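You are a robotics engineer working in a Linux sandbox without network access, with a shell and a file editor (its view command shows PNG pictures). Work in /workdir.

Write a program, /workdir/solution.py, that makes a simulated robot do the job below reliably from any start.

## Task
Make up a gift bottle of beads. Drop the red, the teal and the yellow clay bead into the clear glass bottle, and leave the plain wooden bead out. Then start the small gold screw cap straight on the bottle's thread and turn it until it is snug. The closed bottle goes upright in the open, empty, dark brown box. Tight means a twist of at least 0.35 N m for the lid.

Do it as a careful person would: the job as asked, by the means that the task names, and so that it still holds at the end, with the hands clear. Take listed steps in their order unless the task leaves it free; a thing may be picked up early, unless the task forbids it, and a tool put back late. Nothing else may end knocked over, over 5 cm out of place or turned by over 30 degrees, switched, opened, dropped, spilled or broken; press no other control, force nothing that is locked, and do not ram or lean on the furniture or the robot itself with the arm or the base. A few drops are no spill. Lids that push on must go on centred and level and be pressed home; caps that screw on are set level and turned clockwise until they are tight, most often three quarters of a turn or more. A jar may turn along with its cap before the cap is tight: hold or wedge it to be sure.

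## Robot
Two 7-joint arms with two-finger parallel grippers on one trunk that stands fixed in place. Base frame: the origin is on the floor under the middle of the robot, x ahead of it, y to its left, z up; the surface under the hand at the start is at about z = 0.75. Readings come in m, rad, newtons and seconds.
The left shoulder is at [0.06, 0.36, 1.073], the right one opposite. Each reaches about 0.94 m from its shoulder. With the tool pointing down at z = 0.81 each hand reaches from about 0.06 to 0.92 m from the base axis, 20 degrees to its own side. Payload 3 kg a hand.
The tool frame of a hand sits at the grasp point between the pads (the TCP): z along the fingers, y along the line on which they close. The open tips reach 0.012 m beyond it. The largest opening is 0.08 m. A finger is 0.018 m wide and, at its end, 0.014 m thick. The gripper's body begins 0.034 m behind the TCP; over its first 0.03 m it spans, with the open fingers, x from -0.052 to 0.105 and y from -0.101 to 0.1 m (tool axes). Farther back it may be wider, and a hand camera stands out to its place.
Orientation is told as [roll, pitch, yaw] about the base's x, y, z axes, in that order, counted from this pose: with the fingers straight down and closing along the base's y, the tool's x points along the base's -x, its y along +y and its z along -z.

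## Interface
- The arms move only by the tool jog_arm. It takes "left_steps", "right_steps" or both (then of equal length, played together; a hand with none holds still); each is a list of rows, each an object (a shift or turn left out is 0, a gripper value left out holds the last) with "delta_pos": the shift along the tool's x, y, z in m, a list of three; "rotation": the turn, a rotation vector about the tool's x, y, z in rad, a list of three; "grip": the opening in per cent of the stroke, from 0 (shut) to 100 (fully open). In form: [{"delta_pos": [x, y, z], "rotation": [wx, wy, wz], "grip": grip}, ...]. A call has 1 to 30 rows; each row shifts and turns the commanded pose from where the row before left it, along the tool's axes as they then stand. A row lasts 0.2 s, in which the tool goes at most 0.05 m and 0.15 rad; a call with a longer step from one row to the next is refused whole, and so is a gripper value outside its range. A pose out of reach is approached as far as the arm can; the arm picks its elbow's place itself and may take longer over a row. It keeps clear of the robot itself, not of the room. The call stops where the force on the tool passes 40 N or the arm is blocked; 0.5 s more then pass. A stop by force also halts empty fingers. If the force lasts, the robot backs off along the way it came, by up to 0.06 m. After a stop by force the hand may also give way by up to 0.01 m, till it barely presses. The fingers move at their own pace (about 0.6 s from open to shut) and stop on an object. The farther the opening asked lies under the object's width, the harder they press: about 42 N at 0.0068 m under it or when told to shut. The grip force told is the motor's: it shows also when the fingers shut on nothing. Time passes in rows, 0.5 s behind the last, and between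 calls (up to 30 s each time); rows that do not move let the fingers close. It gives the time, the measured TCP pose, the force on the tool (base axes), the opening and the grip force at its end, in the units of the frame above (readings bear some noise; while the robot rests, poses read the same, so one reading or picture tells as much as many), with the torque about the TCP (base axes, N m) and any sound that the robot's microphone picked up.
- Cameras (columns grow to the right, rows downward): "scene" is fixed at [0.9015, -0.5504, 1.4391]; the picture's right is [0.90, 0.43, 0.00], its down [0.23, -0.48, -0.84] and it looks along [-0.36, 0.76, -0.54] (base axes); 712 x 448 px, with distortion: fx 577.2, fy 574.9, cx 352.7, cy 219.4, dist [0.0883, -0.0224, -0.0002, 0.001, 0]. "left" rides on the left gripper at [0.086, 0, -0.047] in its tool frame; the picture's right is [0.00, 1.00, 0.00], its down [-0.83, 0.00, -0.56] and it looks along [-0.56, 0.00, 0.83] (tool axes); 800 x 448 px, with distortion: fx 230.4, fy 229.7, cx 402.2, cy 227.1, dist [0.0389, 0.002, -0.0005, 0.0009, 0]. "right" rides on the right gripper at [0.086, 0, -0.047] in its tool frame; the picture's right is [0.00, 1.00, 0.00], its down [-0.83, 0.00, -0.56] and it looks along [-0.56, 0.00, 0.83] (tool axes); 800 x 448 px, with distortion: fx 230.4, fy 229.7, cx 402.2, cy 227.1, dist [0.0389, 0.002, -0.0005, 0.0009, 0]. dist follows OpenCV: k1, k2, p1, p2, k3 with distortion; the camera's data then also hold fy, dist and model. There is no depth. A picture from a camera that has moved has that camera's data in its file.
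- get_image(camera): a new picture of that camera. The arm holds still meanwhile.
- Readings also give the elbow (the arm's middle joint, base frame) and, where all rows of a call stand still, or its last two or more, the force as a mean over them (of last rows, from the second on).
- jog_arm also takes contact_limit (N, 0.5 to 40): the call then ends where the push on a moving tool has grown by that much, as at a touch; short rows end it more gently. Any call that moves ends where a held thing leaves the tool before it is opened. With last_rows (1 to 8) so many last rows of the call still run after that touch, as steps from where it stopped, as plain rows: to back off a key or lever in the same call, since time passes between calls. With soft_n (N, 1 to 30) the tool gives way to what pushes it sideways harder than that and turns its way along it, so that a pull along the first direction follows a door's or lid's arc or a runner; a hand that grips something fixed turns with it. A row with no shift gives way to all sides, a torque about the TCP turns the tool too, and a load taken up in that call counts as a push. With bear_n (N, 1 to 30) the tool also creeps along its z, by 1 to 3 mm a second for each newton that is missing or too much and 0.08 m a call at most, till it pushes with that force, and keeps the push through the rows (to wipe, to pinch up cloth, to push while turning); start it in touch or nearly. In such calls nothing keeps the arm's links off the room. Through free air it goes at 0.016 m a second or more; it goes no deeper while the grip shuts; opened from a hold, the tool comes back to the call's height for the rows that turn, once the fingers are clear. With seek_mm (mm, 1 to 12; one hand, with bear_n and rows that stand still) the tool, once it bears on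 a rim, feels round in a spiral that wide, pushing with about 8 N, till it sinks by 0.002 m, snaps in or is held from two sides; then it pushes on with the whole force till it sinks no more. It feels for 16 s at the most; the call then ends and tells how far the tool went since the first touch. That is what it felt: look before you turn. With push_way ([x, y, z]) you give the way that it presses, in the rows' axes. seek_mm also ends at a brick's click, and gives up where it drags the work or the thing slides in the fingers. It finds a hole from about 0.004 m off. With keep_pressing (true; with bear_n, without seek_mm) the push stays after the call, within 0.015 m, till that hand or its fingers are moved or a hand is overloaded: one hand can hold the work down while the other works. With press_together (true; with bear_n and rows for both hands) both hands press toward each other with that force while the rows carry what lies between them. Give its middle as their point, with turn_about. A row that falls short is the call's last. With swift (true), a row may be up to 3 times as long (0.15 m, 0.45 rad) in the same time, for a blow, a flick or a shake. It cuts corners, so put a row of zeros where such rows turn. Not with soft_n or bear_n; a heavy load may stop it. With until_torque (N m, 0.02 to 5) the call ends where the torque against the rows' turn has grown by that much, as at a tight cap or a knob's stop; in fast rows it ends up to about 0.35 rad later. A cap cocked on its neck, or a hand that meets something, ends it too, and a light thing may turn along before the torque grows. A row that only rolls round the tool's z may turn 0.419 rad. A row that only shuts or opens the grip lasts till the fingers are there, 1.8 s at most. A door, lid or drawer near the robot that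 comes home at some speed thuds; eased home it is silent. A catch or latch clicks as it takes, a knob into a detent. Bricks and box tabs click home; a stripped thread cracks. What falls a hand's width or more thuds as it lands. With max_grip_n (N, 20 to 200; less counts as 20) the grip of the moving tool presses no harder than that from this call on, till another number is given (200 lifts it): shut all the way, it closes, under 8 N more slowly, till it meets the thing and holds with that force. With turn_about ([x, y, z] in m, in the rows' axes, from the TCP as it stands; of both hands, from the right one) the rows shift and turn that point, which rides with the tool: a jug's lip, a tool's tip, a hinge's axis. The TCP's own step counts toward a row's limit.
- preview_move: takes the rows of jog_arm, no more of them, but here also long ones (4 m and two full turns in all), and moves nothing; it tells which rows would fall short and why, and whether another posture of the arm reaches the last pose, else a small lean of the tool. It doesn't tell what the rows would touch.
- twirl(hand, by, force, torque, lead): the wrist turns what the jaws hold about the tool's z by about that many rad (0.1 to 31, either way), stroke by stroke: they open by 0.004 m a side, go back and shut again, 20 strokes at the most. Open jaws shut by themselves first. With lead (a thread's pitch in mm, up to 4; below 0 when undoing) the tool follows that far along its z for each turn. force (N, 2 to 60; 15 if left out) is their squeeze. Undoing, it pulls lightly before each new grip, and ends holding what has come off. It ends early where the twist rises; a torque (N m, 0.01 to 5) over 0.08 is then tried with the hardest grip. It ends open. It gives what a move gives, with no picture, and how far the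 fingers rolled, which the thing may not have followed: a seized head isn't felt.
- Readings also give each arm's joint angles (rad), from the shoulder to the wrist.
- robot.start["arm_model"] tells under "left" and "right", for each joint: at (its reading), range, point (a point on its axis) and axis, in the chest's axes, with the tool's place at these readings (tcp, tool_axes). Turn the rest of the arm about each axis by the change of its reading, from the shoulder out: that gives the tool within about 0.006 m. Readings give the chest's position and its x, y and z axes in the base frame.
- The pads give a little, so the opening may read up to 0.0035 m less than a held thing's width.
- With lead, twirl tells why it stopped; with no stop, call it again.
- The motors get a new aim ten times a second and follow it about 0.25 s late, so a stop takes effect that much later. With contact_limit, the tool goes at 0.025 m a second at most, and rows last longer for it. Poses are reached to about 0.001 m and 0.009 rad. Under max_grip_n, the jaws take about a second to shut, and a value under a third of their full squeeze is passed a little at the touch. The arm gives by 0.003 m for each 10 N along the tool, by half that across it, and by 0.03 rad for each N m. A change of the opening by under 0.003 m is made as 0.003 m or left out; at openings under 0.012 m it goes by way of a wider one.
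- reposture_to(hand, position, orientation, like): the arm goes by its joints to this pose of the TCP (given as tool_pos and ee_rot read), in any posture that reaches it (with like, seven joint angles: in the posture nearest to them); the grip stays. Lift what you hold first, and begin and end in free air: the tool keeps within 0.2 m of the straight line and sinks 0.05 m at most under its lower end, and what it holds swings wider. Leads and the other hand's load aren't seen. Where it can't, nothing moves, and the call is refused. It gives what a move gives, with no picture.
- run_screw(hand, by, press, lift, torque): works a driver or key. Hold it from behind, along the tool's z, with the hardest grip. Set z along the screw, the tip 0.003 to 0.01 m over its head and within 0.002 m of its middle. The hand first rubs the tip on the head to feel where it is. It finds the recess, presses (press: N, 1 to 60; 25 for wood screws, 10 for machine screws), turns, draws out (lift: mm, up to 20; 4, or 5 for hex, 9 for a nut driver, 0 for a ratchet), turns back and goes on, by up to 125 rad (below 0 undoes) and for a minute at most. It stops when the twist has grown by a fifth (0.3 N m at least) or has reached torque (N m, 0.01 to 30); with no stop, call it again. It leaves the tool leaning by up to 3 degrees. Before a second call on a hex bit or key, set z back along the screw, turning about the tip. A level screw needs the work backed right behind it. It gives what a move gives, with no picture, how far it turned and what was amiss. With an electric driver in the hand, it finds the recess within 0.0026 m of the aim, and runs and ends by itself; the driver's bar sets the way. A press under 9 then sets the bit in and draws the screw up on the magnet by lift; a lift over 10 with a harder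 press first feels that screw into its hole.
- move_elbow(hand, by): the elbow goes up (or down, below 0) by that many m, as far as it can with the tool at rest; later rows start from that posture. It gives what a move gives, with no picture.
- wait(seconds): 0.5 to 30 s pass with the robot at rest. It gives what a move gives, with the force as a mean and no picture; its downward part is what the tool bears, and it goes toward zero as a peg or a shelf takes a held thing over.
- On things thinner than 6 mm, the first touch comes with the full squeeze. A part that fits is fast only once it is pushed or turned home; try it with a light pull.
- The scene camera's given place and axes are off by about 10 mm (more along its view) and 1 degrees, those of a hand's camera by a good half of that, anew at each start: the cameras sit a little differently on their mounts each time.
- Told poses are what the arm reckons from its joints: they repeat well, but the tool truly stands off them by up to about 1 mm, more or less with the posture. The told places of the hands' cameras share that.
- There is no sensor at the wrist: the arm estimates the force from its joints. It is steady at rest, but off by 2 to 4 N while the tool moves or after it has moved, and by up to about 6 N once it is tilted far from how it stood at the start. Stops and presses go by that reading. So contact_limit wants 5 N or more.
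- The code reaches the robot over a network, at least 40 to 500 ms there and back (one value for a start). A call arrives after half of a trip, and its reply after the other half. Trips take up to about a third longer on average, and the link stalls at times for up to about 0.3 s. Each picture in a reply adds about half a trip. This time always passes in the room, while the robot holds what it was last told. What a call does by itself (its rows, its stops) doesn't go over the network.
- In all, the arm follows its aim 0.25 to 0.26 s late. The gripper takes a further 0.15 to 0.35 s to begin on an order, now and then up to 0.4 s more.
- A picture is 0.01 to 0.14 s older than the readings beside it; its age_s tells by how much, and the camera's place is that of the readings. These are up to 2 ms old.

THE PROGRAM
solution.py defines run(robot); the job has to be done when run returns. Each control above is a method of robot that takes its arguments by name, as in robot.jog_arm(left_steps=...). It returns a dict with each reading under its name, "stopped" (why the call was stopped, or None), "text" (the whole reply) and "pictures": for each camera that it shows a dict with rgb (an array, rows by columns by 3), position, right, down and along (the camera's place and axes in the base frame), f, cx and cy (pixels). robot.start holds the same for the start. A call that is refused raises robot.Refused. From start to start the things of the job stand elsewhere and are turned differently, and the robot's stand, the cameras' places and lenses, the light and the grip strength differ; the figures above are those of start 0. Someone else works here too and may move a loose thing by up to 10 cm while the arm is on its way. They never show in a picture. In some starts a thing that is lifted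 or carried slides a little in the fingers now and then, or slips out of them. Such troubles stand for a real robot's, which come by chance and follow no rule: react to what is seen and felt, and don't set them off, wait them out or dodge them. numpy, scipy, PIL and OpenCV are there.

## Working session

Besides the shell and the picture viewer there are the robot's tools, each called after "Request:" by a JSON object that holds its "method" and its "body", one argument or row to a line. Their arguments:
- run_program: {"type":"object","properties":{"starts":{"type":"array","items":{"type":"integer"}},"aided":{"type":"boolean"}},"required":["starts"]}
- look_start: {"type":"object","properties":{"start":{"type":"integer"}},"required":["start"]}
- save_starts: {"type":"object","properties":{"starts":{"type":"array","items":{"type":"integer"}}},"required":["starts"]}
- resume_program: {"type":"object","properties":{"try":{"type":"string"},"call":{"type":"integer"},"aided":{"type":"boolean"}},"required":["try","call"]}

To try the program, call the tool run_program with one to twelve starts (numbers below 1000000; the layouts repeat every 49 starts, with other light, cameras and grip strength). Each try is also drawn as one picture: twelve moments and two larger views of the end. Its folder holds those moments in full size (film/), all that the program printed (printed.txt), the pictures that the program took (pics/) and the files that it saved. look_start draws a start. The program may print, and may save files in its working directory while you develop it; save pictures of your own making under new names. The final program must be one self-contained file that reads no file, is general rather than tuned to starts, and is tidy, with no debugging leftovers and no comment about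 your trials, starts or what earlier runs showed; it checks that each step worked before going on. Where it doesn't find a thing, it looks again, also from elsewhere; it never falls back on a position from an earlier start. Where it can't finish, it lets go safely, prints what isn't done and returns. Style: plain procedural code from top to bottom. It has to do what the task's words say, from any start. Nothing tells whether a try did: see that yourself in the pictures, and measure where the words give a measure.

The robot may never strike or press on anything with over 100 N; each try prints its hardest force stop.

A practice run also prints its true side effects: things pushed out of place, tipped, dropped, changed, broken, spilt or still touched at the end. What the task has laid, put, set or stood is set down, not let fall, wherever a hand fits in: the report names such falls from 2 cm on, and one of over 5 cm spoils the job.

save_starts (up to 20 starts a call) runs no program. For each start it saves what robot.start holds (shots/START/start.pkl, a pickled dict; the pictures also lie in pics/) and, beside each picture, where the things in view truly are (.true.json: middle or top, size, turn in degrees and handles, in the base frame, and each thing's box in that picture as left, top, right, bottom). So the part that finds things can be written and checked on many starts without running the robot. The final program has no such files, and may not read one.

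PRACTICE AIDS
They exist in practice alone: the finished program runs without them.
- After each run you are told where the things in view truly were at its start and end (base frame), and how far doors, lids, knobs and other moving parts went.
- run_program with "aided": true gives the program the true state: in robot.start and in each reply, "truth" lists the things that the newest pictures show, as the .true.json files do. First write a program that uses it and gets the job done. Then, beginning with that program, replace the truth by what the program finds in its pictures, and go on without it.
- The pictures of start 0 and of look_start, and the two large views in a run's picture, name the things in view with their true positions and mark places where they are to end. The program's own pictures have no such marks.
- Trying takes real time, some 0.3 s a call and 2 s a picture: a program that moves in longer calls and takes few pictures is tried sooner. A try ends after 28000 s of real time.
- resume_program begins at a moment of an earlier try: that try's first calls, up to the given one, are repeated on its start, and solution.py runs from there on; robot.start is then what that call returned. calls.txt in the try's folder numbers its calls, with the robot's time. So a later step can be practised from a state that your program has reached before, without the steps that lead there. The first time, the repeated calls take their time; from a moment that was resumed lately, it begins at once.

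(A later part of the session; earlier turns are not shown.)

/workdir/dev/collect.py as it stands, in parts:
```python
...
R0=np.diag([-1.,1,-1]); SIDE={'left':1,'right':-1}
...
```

Request:
{"method": "run_program", "body": {
  "starts": [1,6,7,8,58,59,60,61],
  "aided": true
}}

```text
start 1: the program ran to its end; ended at 53 s after 34 calls; force stops 0; side effects: none; picture: runs/014_start1/film.png
truly, at the start (base frame, m): clay bead middle [0.553, 0.1, 0.758], turned 76.0 degrees; gift bottle middle [0.68, 0.023, 0.814], turned -16.0 degrees; clay bead middle [0.764, -0.168, 0.758], turned 128.0 degrees; clay bead middle [0.766, -0.403, 0.758], turned -2.0 degrees; kraft gift box inside top [0.633, 0.401, 0.752], turned 98.0 degrees; kraft gift box middle [0.633, 0.401, 0.765], turned 98.0 degrees; wood bead middle [0.59, -0.28, 0.758], turned 0.0 degrees; lid middle [0.67, 0.1, 0.758], turned 0.0 degrees
truly, at the end (base frame, m): clay bead middle [0.553, 0.1, 0.758], turned 76.0 degrees; gift bottle middle [0.68, 0.023, 0.814], turned -16.0 degrees; clay bead middle [0.764, -0.168, 0.758], turned 128.0 degrees; clay bead middle [0.766, -0.403, 0.758], turned -2.0 degrees; kraft gift box inside top [0.633, 0.401, 0.752], turned 98.0 degrees; kraft gift box middle [0.633, 0.401, 0.765], turned 98.0 degrees; wood bead middle [0.59, -0.28, 0.758], turned 0.0 degrees
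truly, parts that move: roller embosser folder turns from 0 (shut) to 110 (open) degrees: -0 at the start, -0 to -0 on the way, -0 at the end; roller embosser plate slides from 0 (shut) to 250 (open) mm: 0 at the start, 0 to 0 on the way, 0 at the end; roller embosser roller turns from 0 (shut) to 360 (open) degrees: -0 at the start, -0 to -0 on the way, -0 at the end; roller embosser roller bearing slides from 0 (shut) to 5 (open) mm: -0 at the start, -0 to -0 on the way, -0 at the end

start 6: the program ran to its end; ended at 50 s after 34 calls; force stops 0; side effects: none; picture: runs/014_start6/film.png
truly, at the start (base frame, m): clay bead middle [0.768, -0.217, 0.758], turned -122.0 degrees; gift bottle middle [0.724, -0.303, 0.814], turned -79.0 degrees; clay bead middle [0.598, -0.103, 0.758], turned -10.0 degrees; clay bead middle [0.581, -0.335, 0.758], turned -74.0 degrees; kraft gift box inside top [0.777, 0.347, 0.752], turned 78.0 degrees; lid middle [0.72, 0.0, 0.758], turned 0.0 degrees; wood bead middle [0.64, -0.38, 0.758], turned 0.0 degrees; kraft gift box middle [0.777, 0.347, 0.765], turned 78.0 degrees
truly, at the end (base frame, m): clay bead middle [0.768, -0.217, 0.758], turned -122.0 degrees; gift bottle middle [0.724, -0.303, 0.814], turned -79.0 degrees; clay bead middle [0.598, -0.103, 0.758], turned -10.0 degrees; clay bead middle [0.581, -0.335, 0.758], turned -74.0 degrees; kraft gift box inside top [0.777, 0.347, 0.752], turned 78.0 degrees; wood bead middle [0.64, -0.38, 0.758], turned 0.0 degrees
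truly, parts that move: resin lamp start button slides from 0 (shut) to 2 (open) mm: -0 at the start, -0 to -0 on the way, -0 at the end

start 7: the program ran to its end; ended at 58 s after 34 calls; force stops 0; side effects: none; picture: runs/014_start7/film.png
truly, at the start (base frame, m): clay bead middle [0.548, 0.049, 0.758], turned 50.0 degrees; gift bottle middle [0.695, -0.152, 0.814], turned -13.0 degrees; clay bead middle [0.689, -0.252, 0.758], turned 34.0 degrees; clay bead middle [0.703, -0.372, 0.758], turned -94.0 degrees; kraft gift box inside top [0.552, 0.354, 0.752], turned 107.0 degrees; wood bead middle [0.59, -0.33, 0.758], turned 0.0 degrees; lid middle [0.67, 0.05, 0.758], turned 0.0 degrees; kraft gift box middle [0.552, 0.354, 0.765], turned 107.0 degrees; wooden plaque middle [0.815, 0.165, 0.756], turned -90.0 degrees
truly, at the end (base frame, m): clay bead middle [0.548, 0.049, 0.758], turned 50.0 degrees; gift bottle middle [0.695, -0.152, 0.814], turned -13.0 degrees; clay bead middle [0.689, -0.252, 0.758], turned 34.0 degrees; clay bead middle [0.703, -0.372, 0.758], turned -94.0 degrees; kraft gift box inside top [0.552, 0.354, 0.752], turned 107.0 degrees; kraft gift box middle [0.552, 0.354, 0.765], turned 107.0 degrees; wood bead middle [0.59, -0.33, 0.758], turned 0.0 degrees
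truly, parts that move: roller embosser folder turns from 0 (shut) to 110 (open) degrees: -0 at the start, -0 to -0 on the way, -0 at the end; roller embosser plate slides from 0 (shut) to 250 (open) mm: 0 at the start, 0 to 0 on the way, 0 at the end

start 8: the program ran to its end; ended at 48 s after 34 calls; force stops 0; side effects: none; picture: runs/014_start8/film.png
truly, at the start (base frame, m): clay bead middle [0.633, 0.149, 0.758], turned 132.0 degrees; gift bottle middle [0.574, -0.143, 0.814], turned -133.0 degrees; clay bead middle [0.708, -0.295, 0.758], turned -95.0 degrees; clay bead middle [0.57, -0.217, 0.758], turned -83.0 degrees; kraft gift box inside top [0.8, 0.063, 0.752], turned -84.0 degrees; wood bead middle [0.59, -0.28, 0.758], turned 0.0 degrees; lid middle [0.67, 0.1, 0.758], turned 0.0 degrees
truly, at the end (base frame, m): clay bead middle [0.633, 0.149, 0.758], turned 132.0 degrees; gift bottle middle [0.574, -0.143, 0.814], turned -133.0 degrees; clay bead middle [0.708, -0.295, 0.758], turned -95.0 degrees; clay bead middle [0.57, -0.217, 0.758], turned -83.0 degrees; kraft gift box inside top [0.8, 0.063, 0.752], turned -84.0 degrees; wood bead middle [0.59, -0.28, 0.758], turned 0.0 degrees
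truly, parts that move: glue gun base power switch turns from -7 (shut) to 7 (open) degrees: -7 at the start, -7 to -7 on the way, -7 at the end; roller embosser plate slides from 0 (shut) to 250 (open) mm: 0 at the start, 0 to 0 on the way, 0 at the end; roller embosser folder turns from 0 (shut) to 110 (open) degrees: -0 at the start, -0 to -0 on the way, -0 at the end

start 58: the program ran to its end; ended at 55 s after 34 calls; force stops 0; side effects: none; picture: runs/014_start58/film.png
truly, at the start (base frame, m): clay bead middle [0.541, -0.032, 0.758], turned 75.0 degrees; gift bottle middle [0.744, 0.022, 0.814], turned 77.0 degrees; clay bead middle [0.749, -0.045, 0.758], turned -98.0 degrees; clay bead middle [0.718, -0.405, 0.758], turned 120.0 degrees; kraft gift box inside top [0.585, 0.28, 0.752], turned -87.0 degrees; kraft gift box middle [0.585, 0.28, 0.765], turned -87.0 degrees
truly, at the end (base frame, m): clay bead middle [0.541, -0.032, 0.758], turned 75.0 degrees; gift bottle middle [0.744, 0.022, 0.814], turned 77.0 degrees; clay bead middle [0.749, -0.045, 0.758], turned -98.0 degrees; clay bead middle [0.718, -0.405, 0.758], turned 120.0 degrees; kraft gift box inside top [0.585, 0.28, 0.752], turned -87.0 degrees; wood bead middle [0.59, -0.33, 0.758], turned 0.0 degrees; kraft gift box middle [0.585, 0.28, 0.765], turned -87.0 degrees
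truly, parts that move: roller embosser folder turns from 0 (shut) to 110 (open) degrees: -0 at the start, -0 to -0 on the way, -0 at the end; roller embosser plate slides from 0 (shut) to 250 (open) mm: 0 at the start, 0 to 0 on the way, 0 at the end

start 59: the program ran to its end; ended at 62 s after 34 calls; force stops 0; side effects: none; picture: runs/014_start59/film.png
truly, at the start (base frame, m): clay bead middle [0.636, -0.136, 0.758], turned -31.0 degrees; gift bottle middle [0.555, 0.047, 0.814], turned -47.0 degrees; clay bead middle [0.806, -0.162, 0.758], turned 0.0 degrees; clay bead middle [0.561, -0.373, 0.758], turned 24.0 degrees; kraft gift box inside top [0.681, 0.447, 0.752], turned 30.0 degrees; lid middle [0.67, 0.1, 0.758], turned 0.0 degrees; wood bead middle [0.59, -0.28, 0.758], turned 0.0 degrees
truly, at the end (base frame, m): clay bead middle [0.636, -0.136, 0.758], turned -31.0 degrees; gift bottle middle [0.555, 0.047, 0.814], turned -47.0 degrees; clay bead middle [0.806, -0.162, 0.758], turned 0.0 degrees; clay bead middle [0.561, -0.373, 0.758], turned 24.0 degrees; kraft gift box inside top [0.681, 0.447, 0.752], turned 30.0 degrees; wood bead middle [0.59, -0.28, 0.758], turned 0.0 degrees; kraft gift box middle [0.681, 0.447, 0.765], turned 30.0 degrees
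truly, parts that move: roller embosser folder turns from 0 (shut) to 110 (open) degrees: -0 at the start, -0 to -0 on the way, -0 at the end; roller embosser plate slides from 0 (shut) to 250 (open) mm: 0 at the start, 0 to 0 on the way, 0 at the end

start 60: the program ran to its end; ended at 49 s after 34 calls; force stops 0; side effects: none; picture: runs/014_start60/film.png
truly, at the start (base frame, m): clay bead middle [0.564, 0.231, 0.758], turned 27.0 degrees; gift bottle middle [0.593, -0.064, 0.814], turned -13.0 degrees; clay bead middle [0.537, -0.15, 0.758], turned 72.0 degrees; clay bead middle [0.609, -0.388, 0.758], turned -119.0 degrees; kraft gift box inside top [0.784, 0.344, 0.752], turned -44.0 degrees; lid middle [0.67, 0.1, 0.758], turned 0.0 degrees; kraft gift box middle [0.784, 0.344, 0.765], turned -44.0 degrees; wooden plaque middle [0.815, 0.215, 0.756], turned -90.0 degrees; separated paint bottle middle [0.895, 0.25, 0.8], turned -90.0 degrees; separated paint bottle middle [0.94, 0.3, 0.8], turned -90.0 degrees; wood bead middle [0.59, -0.28, 0.758], turned 0.0 degrees; filled resin mould middle [0.82, 0.47, 0.758], turned -90.0 degrees
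truly, at the end (base frame, m): clay bead middle [0.564, 0.231, 0.758], turned 27.0 degrees; gift bottle middle [0.593, -0.064, 0.814], turned -13.0 degrees; clay bead middle [0.537, -0.15, 0.758], turned 72.0 degrees; clay bead middle [0.609, -0.388, 0.758], turned -119.0 degrees; kraft gift box inside top [0.784, 0.344, 0.752], turned -44.0 degrees; wood bead middle [0.59, -0.28, 0.758], turned 0.0 degrees
truly, parts that move: resin lamp start button slides from 0 (shut) to 2 (open) mm: -0 at the start, -0 to -0 on the way, -0 at the end; paint shaker power switch turns from -7 (shut) to 7 (open) degrees: -7 at the start, -7 to -7 on the way, -7 at the end; roller embosser folder turns from 0 (shut) to 110 (open) degrees: -0 at the start, -0 to -0 on the way, -0 at the end; roller embosser plate slides from 0 (shut) to 250 (open) mm: 0 at the start, 0 to 0 on the way, 0 at the end

start 61: the program ran to its end; ended at 62 s after 34 calls; force stops 0; side effects: none; picture: runs/014_start61/film.png
truly, at the start (base frame, m): clay bead middle [0.722, -0.104, 0.758], turned -142.0 degrees; gift bottle middle [0.603, -0.137, 0.814], turned -105.0 degrees; clay bead middle [0.713, -0.406, 0.758], turned 40.0 degrees; clay bead middle [0.691, -0.527, 0.758], turned 138.0 degrees; kraft gift box inside top [0.677, 0.274, 0.752], turned 128.0 degrees; lid middle [0.67, 0.0, 0.758], turned 0.0 degrees; wood bead middle [0.59, -0.38, 0.758], turned 0.0 degrees
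truly, at the end (base frame, m): clay bead middle [0.722, -0.104, 0.758], turned -142.0 degrees; gift bottle middle [0.553, -0.19, 0.814], turned -107.0 degrees; clay bead middle [0.713, -0.406, 0.758], turned 40.0 degrees; clay bead middle [0.691, -0.527, 0.758], turned 138.0 degrees; kraft gift box inside top [0.677, 0.274, 0.752], turned 128.0 degrees; wood bead middle [0.59, -0.38, 0.758], turned 0.0 degrees; kraft gift box middle [0.677, 0.274, 0.765], turned 128.0 degrees
truly, parts that move: resin lamp start button slides from 0 (shut) to 2 (open) mm: -0 at the start, -0 to -0 on the way, -0 at the end; roller embosser plate slides from 0 (shut) to 250 (open) mm: 0 at the start, 0 to 0 on the way, 0 at the end; roller embosser folder turns from 0 (shut) to 110 (open) degrees: -0 at the start, -0 to -0 on the way, -0 at the end; roller embosser roller turns from 0 (shut) to 360 (open) degrees: -0 at the start, -0 to -0 on the way, -0 at the end; roller embosser roller bearing slides from 0 (shut) to 5 (open) mm: -0 at the start, -0 to -0 on the way, -0 at the end
```

```bash
cd /workdir; cat > dev/cal.py <<'E'
import numpy as np,cv2,pickle,glob,sys,time
from scipy.spatial.transform import Rotation as Rot
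from scipy.optimize import least_squares
TABLE=0.75; R0=np.diag([-1.,1,-1])
def mkview(l):
    c=l['cam']
    v=dict(rgb=c['rgb'],p0=np.array(c['position']),R0=np.array([c['right'],c['down'],c['along']]).T,
      K=np.array([[c['f'],0,c['cx']],[0,c['fy'],c['cy']],[0,0,1.]]),dist=np.array(c['dist'],float),hand=l['hand'],truth=l['truth'],tag=l['tag'],
      tcp=np.array(l['pos']),tool=Rot.from_euler('xyz',l['rot']).as_matrix()@R0,gap=l['gap'])
    mount(v,np.zeros(6)); v['free']=handmask(v); return v
def mount(v,m):
    v['p']=v['p0']+v['R0']@m[:3]; v['R']=v['R0']@Rot.from_rotvec(m[3:]).as_matrix()
def project(v,P):
    d=(np.asarray(P,float)-v['p'])@v['R']; z=np.maximum(d[...,2],1e-3)
    x=d[...,0]/z; y=d[...,1]/z; r2=np.minimum(x*x+y*y,5.)
    k1,k2,p1,p2,k3=v['dist']; g=1+r2*(k1+r2*(k2+r2*k3)); K=v['K']
    return np.stack([(x*g+2*p1*x*y+p2*(r2+2*x*x))*K[0,0]+K[0,2],(y*g+p1*(r2+2*y*y)+2*p2*x*y)*K[1,1]+K[1,2]],-1)
def handmask(v):
    m=np.full(v['rgb'].shape[:2],255,'u1'); g=v['gap']/2
    for s in(1,-1):
        P=[(x,s*(g+y),z) for x,y,z in[(0.013,-0.006,0.018),(-0.013,-0.006,0.018),(0.013,0.022,0.018),(-0.013,0.022,0.018),(0.018,-0.004,-0.034),(0.018,0.04,-0.034),(-0.018,-0.004,-0.034),(0.018,0.04,-0.015)]]
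        cv2.fillConvexPoly(m,cv2.convexHull(project(v,v['tcp']+np.array(P)@v['tool'].T).astype('i4')),0)
    P=[(0.03,y,-0.027) for y in np.linspace(-.2,.2,21)]
    u=project(v,v['tcp']+np.array(P)@v['tool'].T)
    cv2.fillPoly(m,[np.vstack([u,[[u[-1,0],2000],[u[0,0],2000]]]).astype('i4')],0)
    return m
def load(f): return [mkview(l) for l in pickle.load(open(f,'rb'))]
if __name__=='__main__':
    ims=[]
    for f in sorted(glob.glob('runs/01[34]_*/log.pkl'))[:12:2]:
        v=load(f)[5]; im=v['rgb'].copy(); cs,_=cv2.findContours(v['free'],cv2.RETR_LIST,cv2.CHAIN_APPROX_NONE); cv2.drawContours(im,cs,-1,(0,255,0),1); ims.append(im)
    cv2.imwrite('dev/m.png',np.vstack([np.hstack(ims[i:i+2]) for i in range(0,6,2)])[...,::-1])
E
python dev/cal.py
```

```text
(no output)
```

View /workdir/dev/m.png

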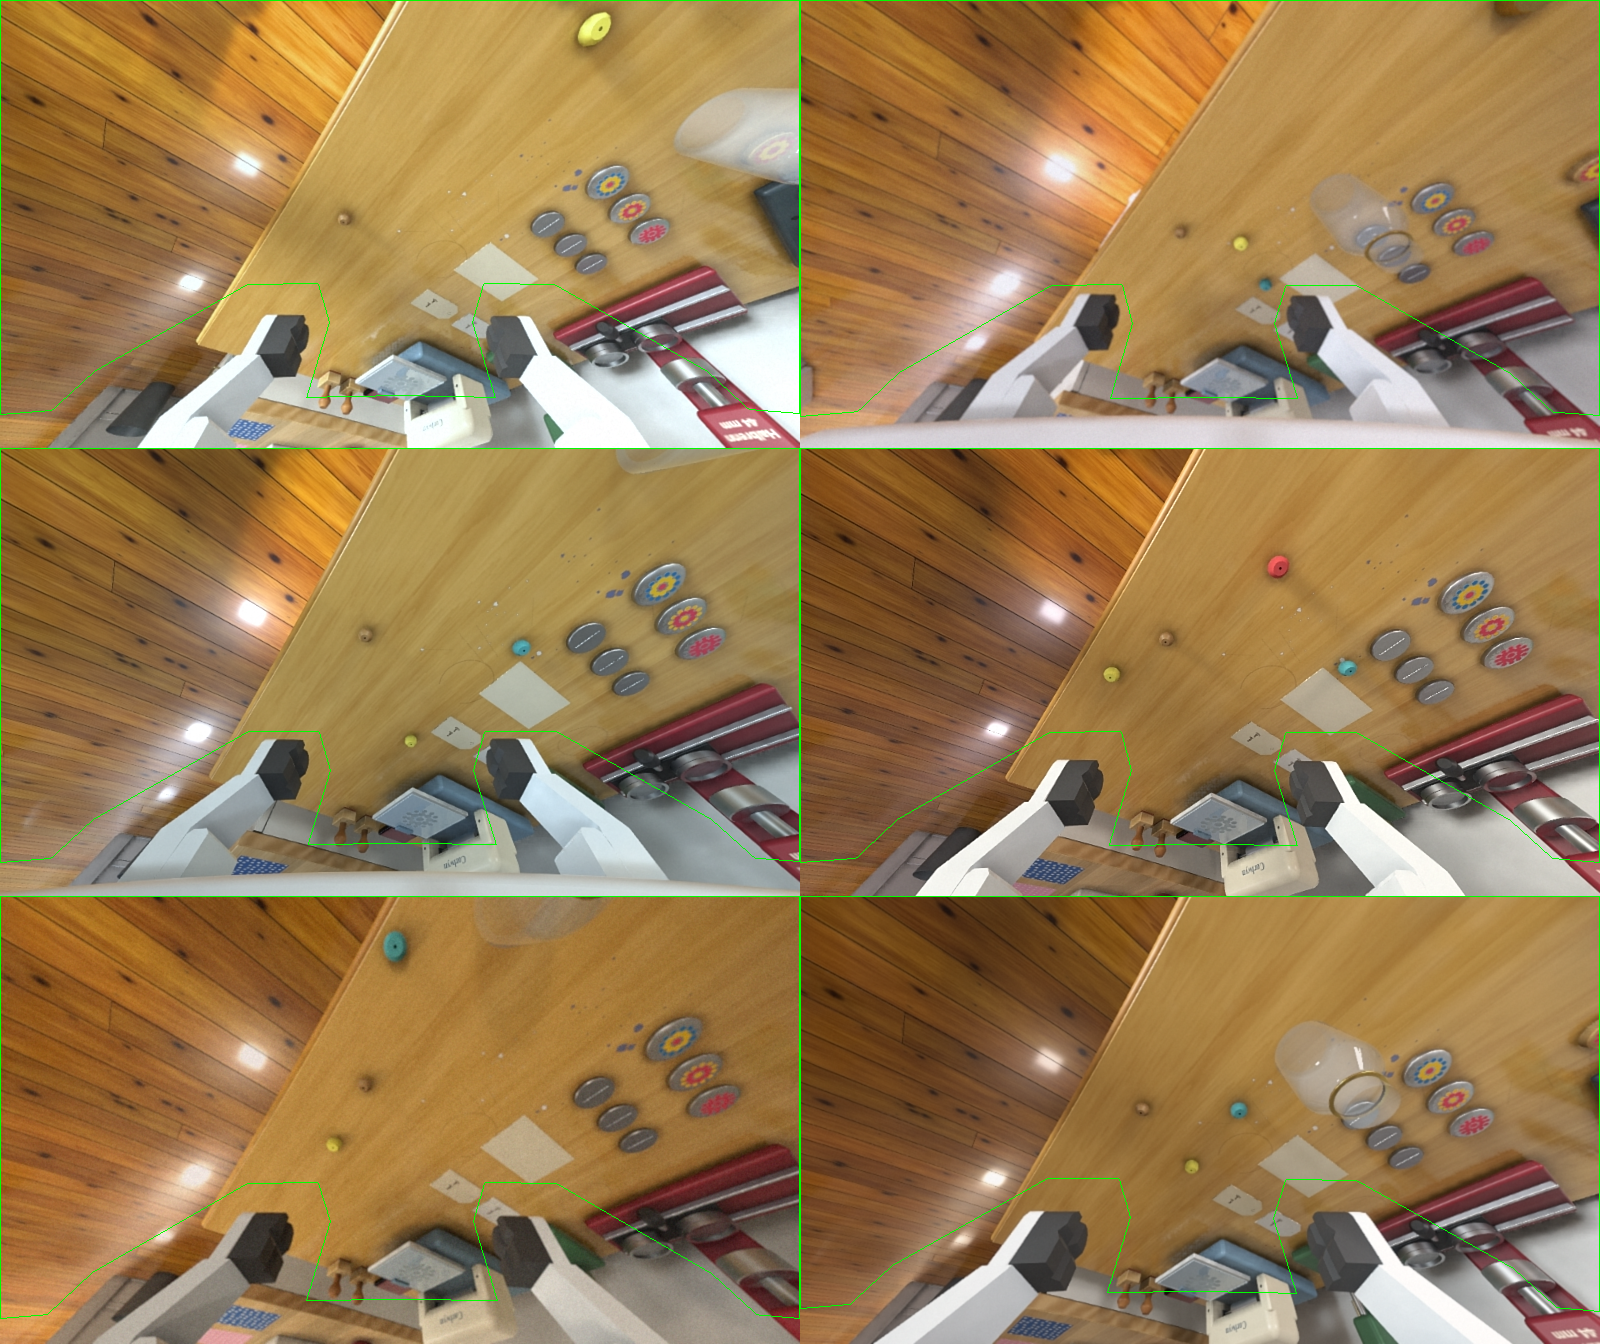

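```bash
cd /workdir; cat > dev/cal2.py <<'E'
from cal import *
def grid(x0,x1,y0,y1,res,z):
    X,Y=np.meshgrid(np.arange(x0,x1,res),np.arange(y0,y1,res),indexing='ij')
    return np.dstack([X,Y,np.full_like(X,z)])
def sample(v,P,img=None):
    u=project(v,P).astype('f4')
    ok=cv2.remap(v['free'],u[...,0],u[...,1],cv2.INTER_NEAREST)>0
    ok&=(P-v['p'])@v['R'][:,2]>0.01
    return cv2.remap(v['rgb'] if img is None else img,u[...,0],u[...,1],cv2.INTER_LINEAR,borderMode=cv2.BORDER_REPLICATE),ok
def calibrate(views,verbose=False,free_z=False):
    res=0.001; G=grid(0.5,0.95,-0.55,0.55,res,TABLE); m=np.zeros(6)
    for it in range(2):
        flat=[]
        for v in views:
            mount(v,m); im,ok=sample(v,G)
            d=G-v['p']; ok&=-d[...,2]/np.linalg.norm(d,axis=2)>0.45
            g=np.log(im.astype('f4').sum(2)+30)
            g=cv2.GaussianBlur(g,(0,0),1.2)-cv2.GaussianBlur(g,(0,0),7)
            flat.append((np.clip(128+127*np.tanh(g*10),0,255).astype('u1'),cv2.erode(ok.astype('u1'),np.ones((21,21),'u1'))))
        M=[]
        for i,(a,oka) in enumerate(flat):
            for j,(b,okb) in enumerate(flat[:i]):
                p=cv2.goodFeaturesToTrack(a,300,0.003,12,mask=oka&okb,blockSize=9)
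                if p is None: continue
                kw=dict(winSize=(25,25),maxLevel=2 if it==0 else 0)
                q,s1,_=cv2.calcOpticalFlowPyrLK(a,b,p,None,**kw); back,s2,_=cv2.calcOpticalFlowPyrLK(b,a,q,None,**kw)
                ok=(s1&s2)[:,0].astype(bool)&(np.linalg.norm(back-p,axis=2)[:,0]<0.5)&(np.linalg.norm(q-p,axis=2)[:,0]<25)
                rays=[(G[0,0]+np.c_[w[ok,0,::-1]*res,np.zeros(ok.sum())]-v['p'])@v['R'] for w,v in((p,views[i]),(q,views[j]))]
                M.append((i,j,*rays))
        def hit(v,r,z):
            d=r@v['R'].T; return v['p'][:2]+d[:,:2]*((z-v['p'][2])/d[:,2:])
        def resid(x):
            for v in views: mount(v,x[:6])
            z=TABLE+(x[6] if free_z else 0)
            return np.vstack([hit(views[i],a,z)-hit(views[j],b,z) for i,j,a,b in M])
        x=np.r_[m,0]
        for scale in (0.008,0.004,0.002,0.001,0.0006,0.0005)[(0 if it==0 else 3):]:
            for k in range(3):
                r=resid(x); w=1/(1+(r**2).sum(1)/scale**2)**2
                J=np.stack([(resid(x+1e-5*e)-r).ravel()/1e-5 for e in np.eye(7)],1); W=np.repeat(w,2)
                prior=np.diag(1/np.r_[[0.005]*3,[0.01]*3,0.005]**2)*0.002**2
                x=x-np.linalg.solve(J.T@(J*W[:,None])+prior,J.T@(W*r.ravel())+prior@x)
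        m=x[:6]; r=np.linalg.norm(resid(x),axis=1)
        if verbose: print(it,(x*1e3).round(1),len(r),(r<0.001).sum(),np.median(r[r<0.002]).round(5))
    return m
if __name__=='__main__':
    out={}
    for f in sorted(glob.glob('runs/01[34]_*/log.pkl')):
        V=load(f); print(f)
        for h in('left','right'):
            t=time.time(); out[f,h]=calibrate([v for v in V if v['hand']==h and v['tag']=='survey'],True)
    print(time.time()-t); pickle.dump(out,open('dev/mounts.pkl','wb'))
E
python dev/cal2.py
```

```text
runs/013_start0/log.pkl
0 [ 1.9 -2.2 -2.1 -2.1 11.5 13.1  0. ] 609 91 0.00116
1 [ 1.9 -1.5 -2.7 -1.2 12.4 12.9  0. ] 770 154 0.00101
0 [ 0.9 -5.  -4.5 -1.3 10.5 -8.3  0. ] 1050 527 0.0007
1 [ 0.8 -4.9 -4.5 -1.2 10.7 -8.4  0. ] 1057 539 0.00069
runs/013_start2/log.pkl
0 [-1.9 -1.9 -2.1  8.5 -1.1 -9.   0. ] 702 174 0.0009
1 [-1.9 -2.2 -1.4  9.  -1.  -9.   0. ] 715 184 0.00089
0 [ 6.3 -1.9 -1.4 -5.5  9.7  9.8  0. ] 523 195 0.00072
1 [ 6.5 -2.1 -1.2 -5.9  9.2  9.5  0. ] 817 395 0.00065
runs/013_start4/log.pkl
0 [-2.1  2.   1.6  1.7 -1.7  4.5  0. ] 641 157 0.00092
1 [-2.1  2.4  1.1  1.9 -1.2  3.7  0. ] 645 159 0.0009
0 [  1.3   0.9 -10.1  -4.7  -9.8  -3.5   0. ] 625 227 0.00081
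1 [  1.4   0.9 -10.2  -4.9  -9.6  -3.6   0. ] 664 253 0.00076
runs/013_start5/log.pkl
0 [-3.9  0.9  2.4 -4.  -2.3 -3.4  0. ] 666 167 0.00094
1 [-3.8  1.1  2.1 -3.6 -2.4 -3.5  0. ] 660 182 0.00094
0 [ -0.4   1.   -1.8  13.4  -9.8 -10.9   0. ] 757 273 0.00085
1 [ -0.4   1.4  -1.9  14.1  -9.8 -11.1   0. ] 876 336 0.00081
runs/014_start1/log.pkl
0 [4.2 3.6 2.6 1.3 6.8 0.4 0. ] 710 243 0.00082
1 [4.3 3.8 2.5 1.7 7.  0.4 0. ] 737 268 0.00082
0 [ 2.9  6.  -4.5 -0.2 -1.1  3.   0. ] 1124 689 0.00053
1 [ 2.9  5.9 -4.5 -0.2 -1.1  3.   0. ] 1153 727 0.00053
runs/014_start58/log.pkl
0 [ 1.8 -5.8 -3.9 -1.5 -0.6 -6.1  0. ] 590 81 0.00113
1 [ 1.9 -6.  -3.8 -2.  -0.9 -5.9  0. ] 635 92 0.00116
0 [-0.8  1.5  8.7 -2.3 -1.3 -1.5  0. ] 1062 588 0.00062
1 [-0.9  1.5  8.7 -2.4 -1.3 -1.5  0. ] 1093 599 0.00064
runs/014_start59/log.pkl
0 [ 0.3  0.4 -0.9  4.8 -7.9  2.   0. ] 777 246 0.00083
1 [ 0.3  0.4 -0.9  4.6 -8.   2.   0. ] 782 267 0.00086
0 [ 2.4 -1.7  0.3  0.6  0.4 -5.4  0. ] 1060 559 0.00066
1 [ 2.4 -1.7  0.2  0.5  0.3 -5.4  0. ] 1083 576 0.00065
runs/014_start6/log.pkl
0 [ 3.3  0.1  7.3 -1.8 -1.7 13.3  0. ] 611 208 0.0007
1 [ 3.2  0.   7.3 -1.8 -1.6 13.1  0. ] 660 234 0.00071
0 [ 0.2 -1.  -2.9 -9.4 -7.6 -9.1  0. ] 790 203 0.00106
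1 [-0.4 -1.  -2.8 -9.1 -5.8 -9.1  0. ] 804 210 0.00105
runs/014_start60/log.pkl
0 [  5.2  -3.9 -10.2  -1.6   7.2   2.7   0. ] 627 154 0.00099
1 [  5.1  -3.7 -10.5  -1.5   7.7   2.6   0. ] 765 192 0.00099
0 [  4.2  -1.3   6.3  -2.4  -3.3 -13.5   0. ] 752 318 0.00075
1 [  4.2  -1.4   6.4  -2.4  -3.5 -13.4   0. ] 815 351 0.00072
runs/014_start61/log.pkl
0 [-0.4 -7.2  7.3 -1.5 -0.7 -9.2  0. ] 590 73 0.00128
1 [-0.3 -6.5  6.2 -1.2  0.  -9.9  0. ] 647 94 0.00117
0 [-1.7 -3.7 -4.6 -0.9 -6.1  8.5  0. ] 908 418 0.00068
1 [-1.6 -3.5 -4.6 -0.8 -6.1  8.4  0. ] 935 436 0.00071
runs/014_start7/log.pkl
0 [  0.4  -4.   -5.   -4.5 -11.7  14.1   0. ] 792 147 0.00106
1 [  0.5  -3.8  -5.   -4.1 -11.2  13.5   0. ] 770 149 0.00099
0 [ 1.2  2.9 14.7 -1.2  7.2 -6.6  0. ] 650 271 0.00079
1 [ 1.2  2.8 14.8 -1.4  7.3 -6.6  0. ] 897 410 0.00072
runs/014_start8/log.pkl
0 [ 1.5 -2.1 -2.1  0.9 -5.4  4.2  0. ] 762 256 0.00068
1 [ 1.4 -2.1 -2.1  1.1 -5.4  4.2  0. ] 753 274 0.0007
0 [  0.1   4.5   7.3 -15.   -9.   -0.3   0. ] 687 346 0.0006
1 [  0.1   4.3   7.3 -15.4  -9.   -0.4   0. ] 945 510 0.00059
0.5390286445617676
```

```bash
cd /workdir; cat > dev/col.py <<'E'
from cal2 import *
M=pickle.load(open('dev/mounts.pkl','rb'))
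rows=[]
for f in sorted(glob.glob('runs/01[34]_*/log.pkl')):
    V=load(f); row=[]
    for v in V: mount(v,M[f,v['hand']])
    for v in (V[3],V[7]):
        for name in('clay bead','wood bead','lid'):
            ts=[t for t in v['truth'] if t['name']==name]
            for k in range(3 if name=='clay bead' else 1):
                if k<len(ts):
                    c=ts[k]['centre']; im,ok=sample(v,grid(c[0]-.04,c[0]+.0399,c[1]-.04,c[1]+.0399,0.0005,0.758 if name!='lid' else 0.766)); im=im.copy()
                    cv2.circle(im,(80,80),21 if name!='lid' else 40,(0,0,255),1)
                else: im=np.zeros((160,160,3),'u1')
                row.append(im)
    rows.append(np.hstack(row))
cv2.imwrite('dev/m.png',np.vstack(rows)[...,::-1])
E
python dev/col.py
```

```text
(no output)
```

View /workdir/dev/m.png

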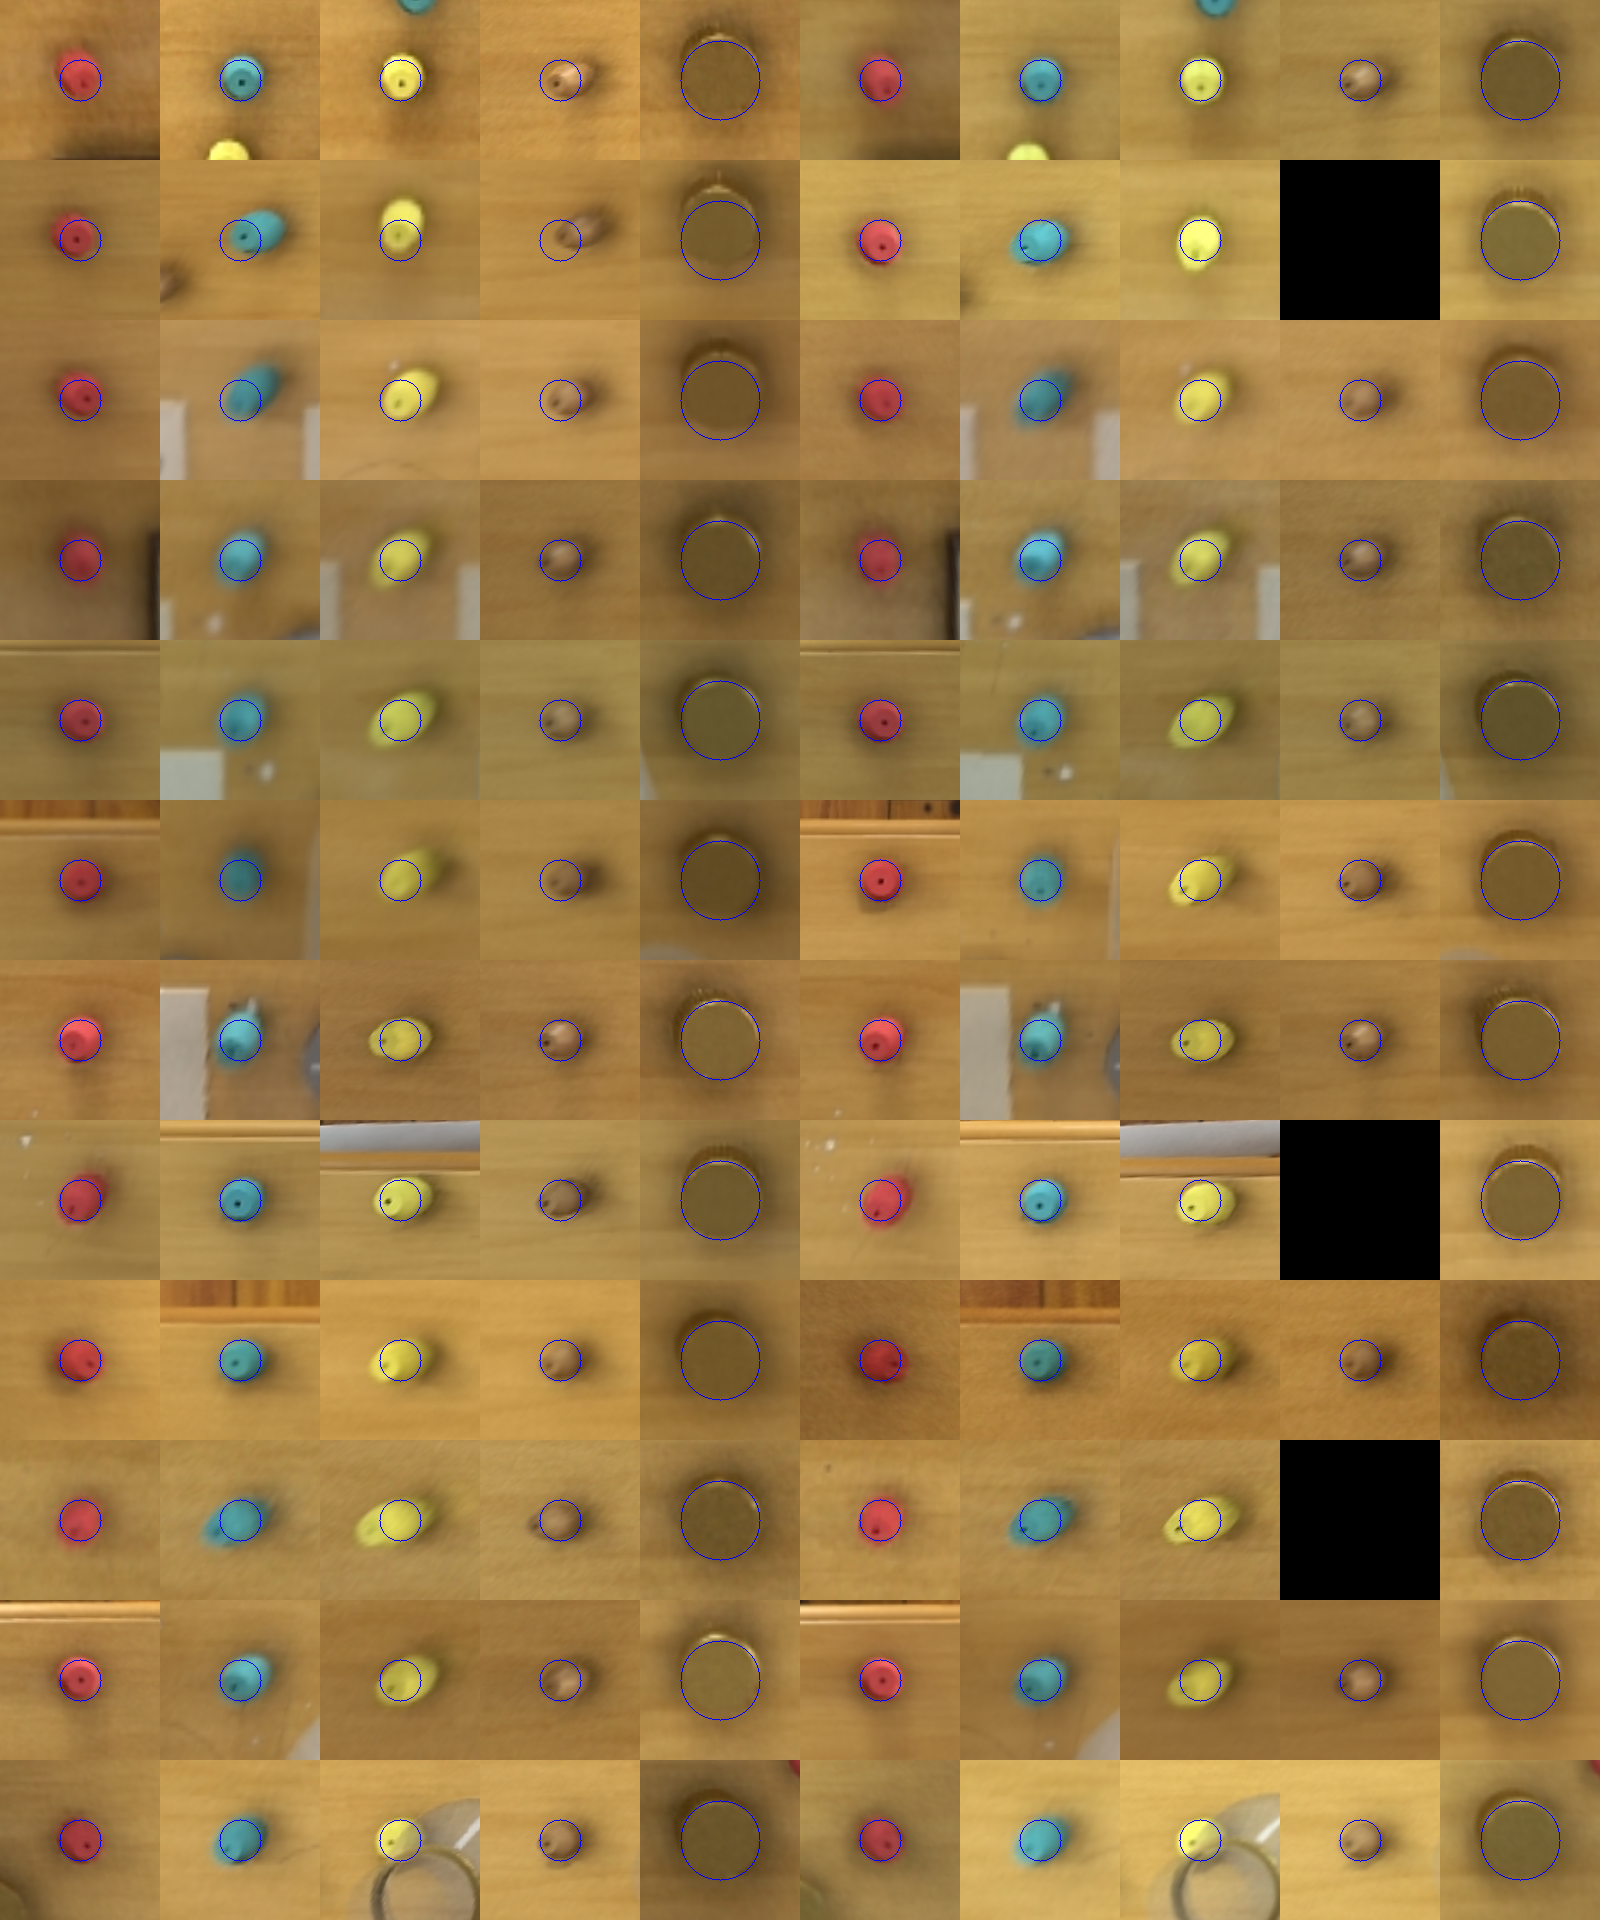

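```bash
cd /workdir; cat > dev/col2.py <<'E'
from cal2 import *
M=pickle.load(open('dev/mounts.pkl','rb'))
def feat(im):
    l=np.log(im.astype('f4')+8); return np.dstack([l[...,1],l[...,0]-l[...,1],l[...,2]-l[...,1]])
st={k:[] for k in('red','teal','yellow','wood bead','lid','kraft gift box','tlo','thi','ref')}
for f in sorted(glob.glob('runs/01[34]_*/log.pkl')):
    if 'start2' in f: continue
    V=load(f)
    for v in V: mount(v,M[f,v['hand']])
    beads=[t['centre'] for t in V[3]['truth'] if t['name']=='clay bead']
    for v in V:
        G=grid(0.56,0.76,-0.5,0.5,0.003,0.75); im,ok=sample(v,G); d=G-v['p']; ok&=-d[...,2]/np.linalg.norm(d,axis=2)>0.45
        F=feat(im)[ok]; ref=np.median(F,0); st['ref'].append(ref); st['tlo'].append(np.percentile(F,8,0)-ref); st['thi'].append(np.percentile(F,92,0)-ref)
        for n,c in list(zip(('red','teal','yellow'),beads))+[(t['name'],t['centre']) for t in v['truth'] if t['name'] in('wood bead','lid','kraft gift box')]:
            im,ok=sample(v,grid(c[0]-.006,c[0]+.0061,c[1]-.006,c[1]+.0061,0.001,c[2]))
            d=c-v['p']
            if ok.all() and -d[2]/np.linalg.norm(d)>0.45: st[n].append(np.median(feat(im).reshape(-1,3),0)-ref)
np.set_printoptions(precision=2,suppress=True,linewidth=200)
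for k,a in st.items(): print(k,len(a),*[np.percentile(np.array(a)[:,i],[0,5,50,95,100]) for i in range(3)])
E
python dev/col2.py
```

```text
red 107 [-0.94 -0.87 -0.69 -0.53 -0.44] [0.63 0.65 0.69 0.73 0.75] [0.47 0.52 0.55 0.58 0.58]
teal 109 [-0.18 -0.12  0.03  0.26  0.34] [-0.87 -0.85 -0.83 -0.8  -0.68] [0.54 0.55 0.58 0.6  0.62]
yellow 82 [0.17 0.21 0.35 0.44 0.5 ] [-0.21 -0.21 -0.19 -0.17 -0.15] [-0.34 -0.29 -0.23 -0.16  0.11]
wood bead 65 [-0.37 -0.27 -0.17 -0.07 -0.02] [-0.   -0.    0.02  0.03  0.04] [0.1  0.1  0.14 0.18 0.19]
lid 111 [-0.58 -0.52 -0.34 -0.06  0.4 ] [-0.16 -0.09 -0.04 -0.    0.01] [-0.14 -0.1  -0.05  0.03  0.34]
kraft gift box 62 [-1.44 -1.36 -1.06 -0.78 -0.69] [0.05 0.06 0.1  0.12 0.14] [0.15 0.21 0.25 0.3  0.3 ]
tlo 154 [-0.97 -0.74 -0.19 -0.09 -0.06] [-0.15 -0.11 -0.03 -0.02 -0.01] [-0.15 -0.09 -0.05 -0.04 -0.03]
thi 154 [0.04 0.06 0.1  0.22 0.28] [0.02 0.02 0.03 0.07 0.07] [0.04 0.04 0.13 0.33 0.44]
ref 154 [4.73 4.79 4.96 5.1  5.18] [0.16 0.17 0.24 0.28 0.3 ] [-0.69 -0.63 -0.56 -0.51 -0.45]
```

```bash
cd /workdir; cat > dev/col3.py <<'E'
from cal2 import *
M=pickle.load(open('dev/mounts.pkl','rb'))
rows=[]
for f in sorted(glob.glob('runs/01[34]_*/log.pkl')):
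    V=load(f); row=[]
    for v in V: mount(v,M[f,v['hand']])
    for v in V[1:8]+[v for v in V if v['tag']=='gift bottle']:
        ts=[t for t in v['truth'] if t['name']=='gift bottle']
        if ts:
            c=ts[0]['centre']; im,ok=sample(v,grid(c[0]-.04,c[0]+.0399,c[1]-.04,c[1]+.0399,0.0005,0.8635)); im=im.copy()
            for a in range(0,360,30): cv2.circle(im,(int(80+40*np.cos(a/57.3)),int(80+40*np.sin(a/57.3))),1,(0,0,255),-1)
        else: im=np.zeros((160,160,3),'u1')
        row.append(im)
    rows.append(np.hstack(row))
cv2.imwrite('dev/m.png',np.vstack(rows)[...,::-1])
E
python dev/col3.py
```

```text
(no output)
```

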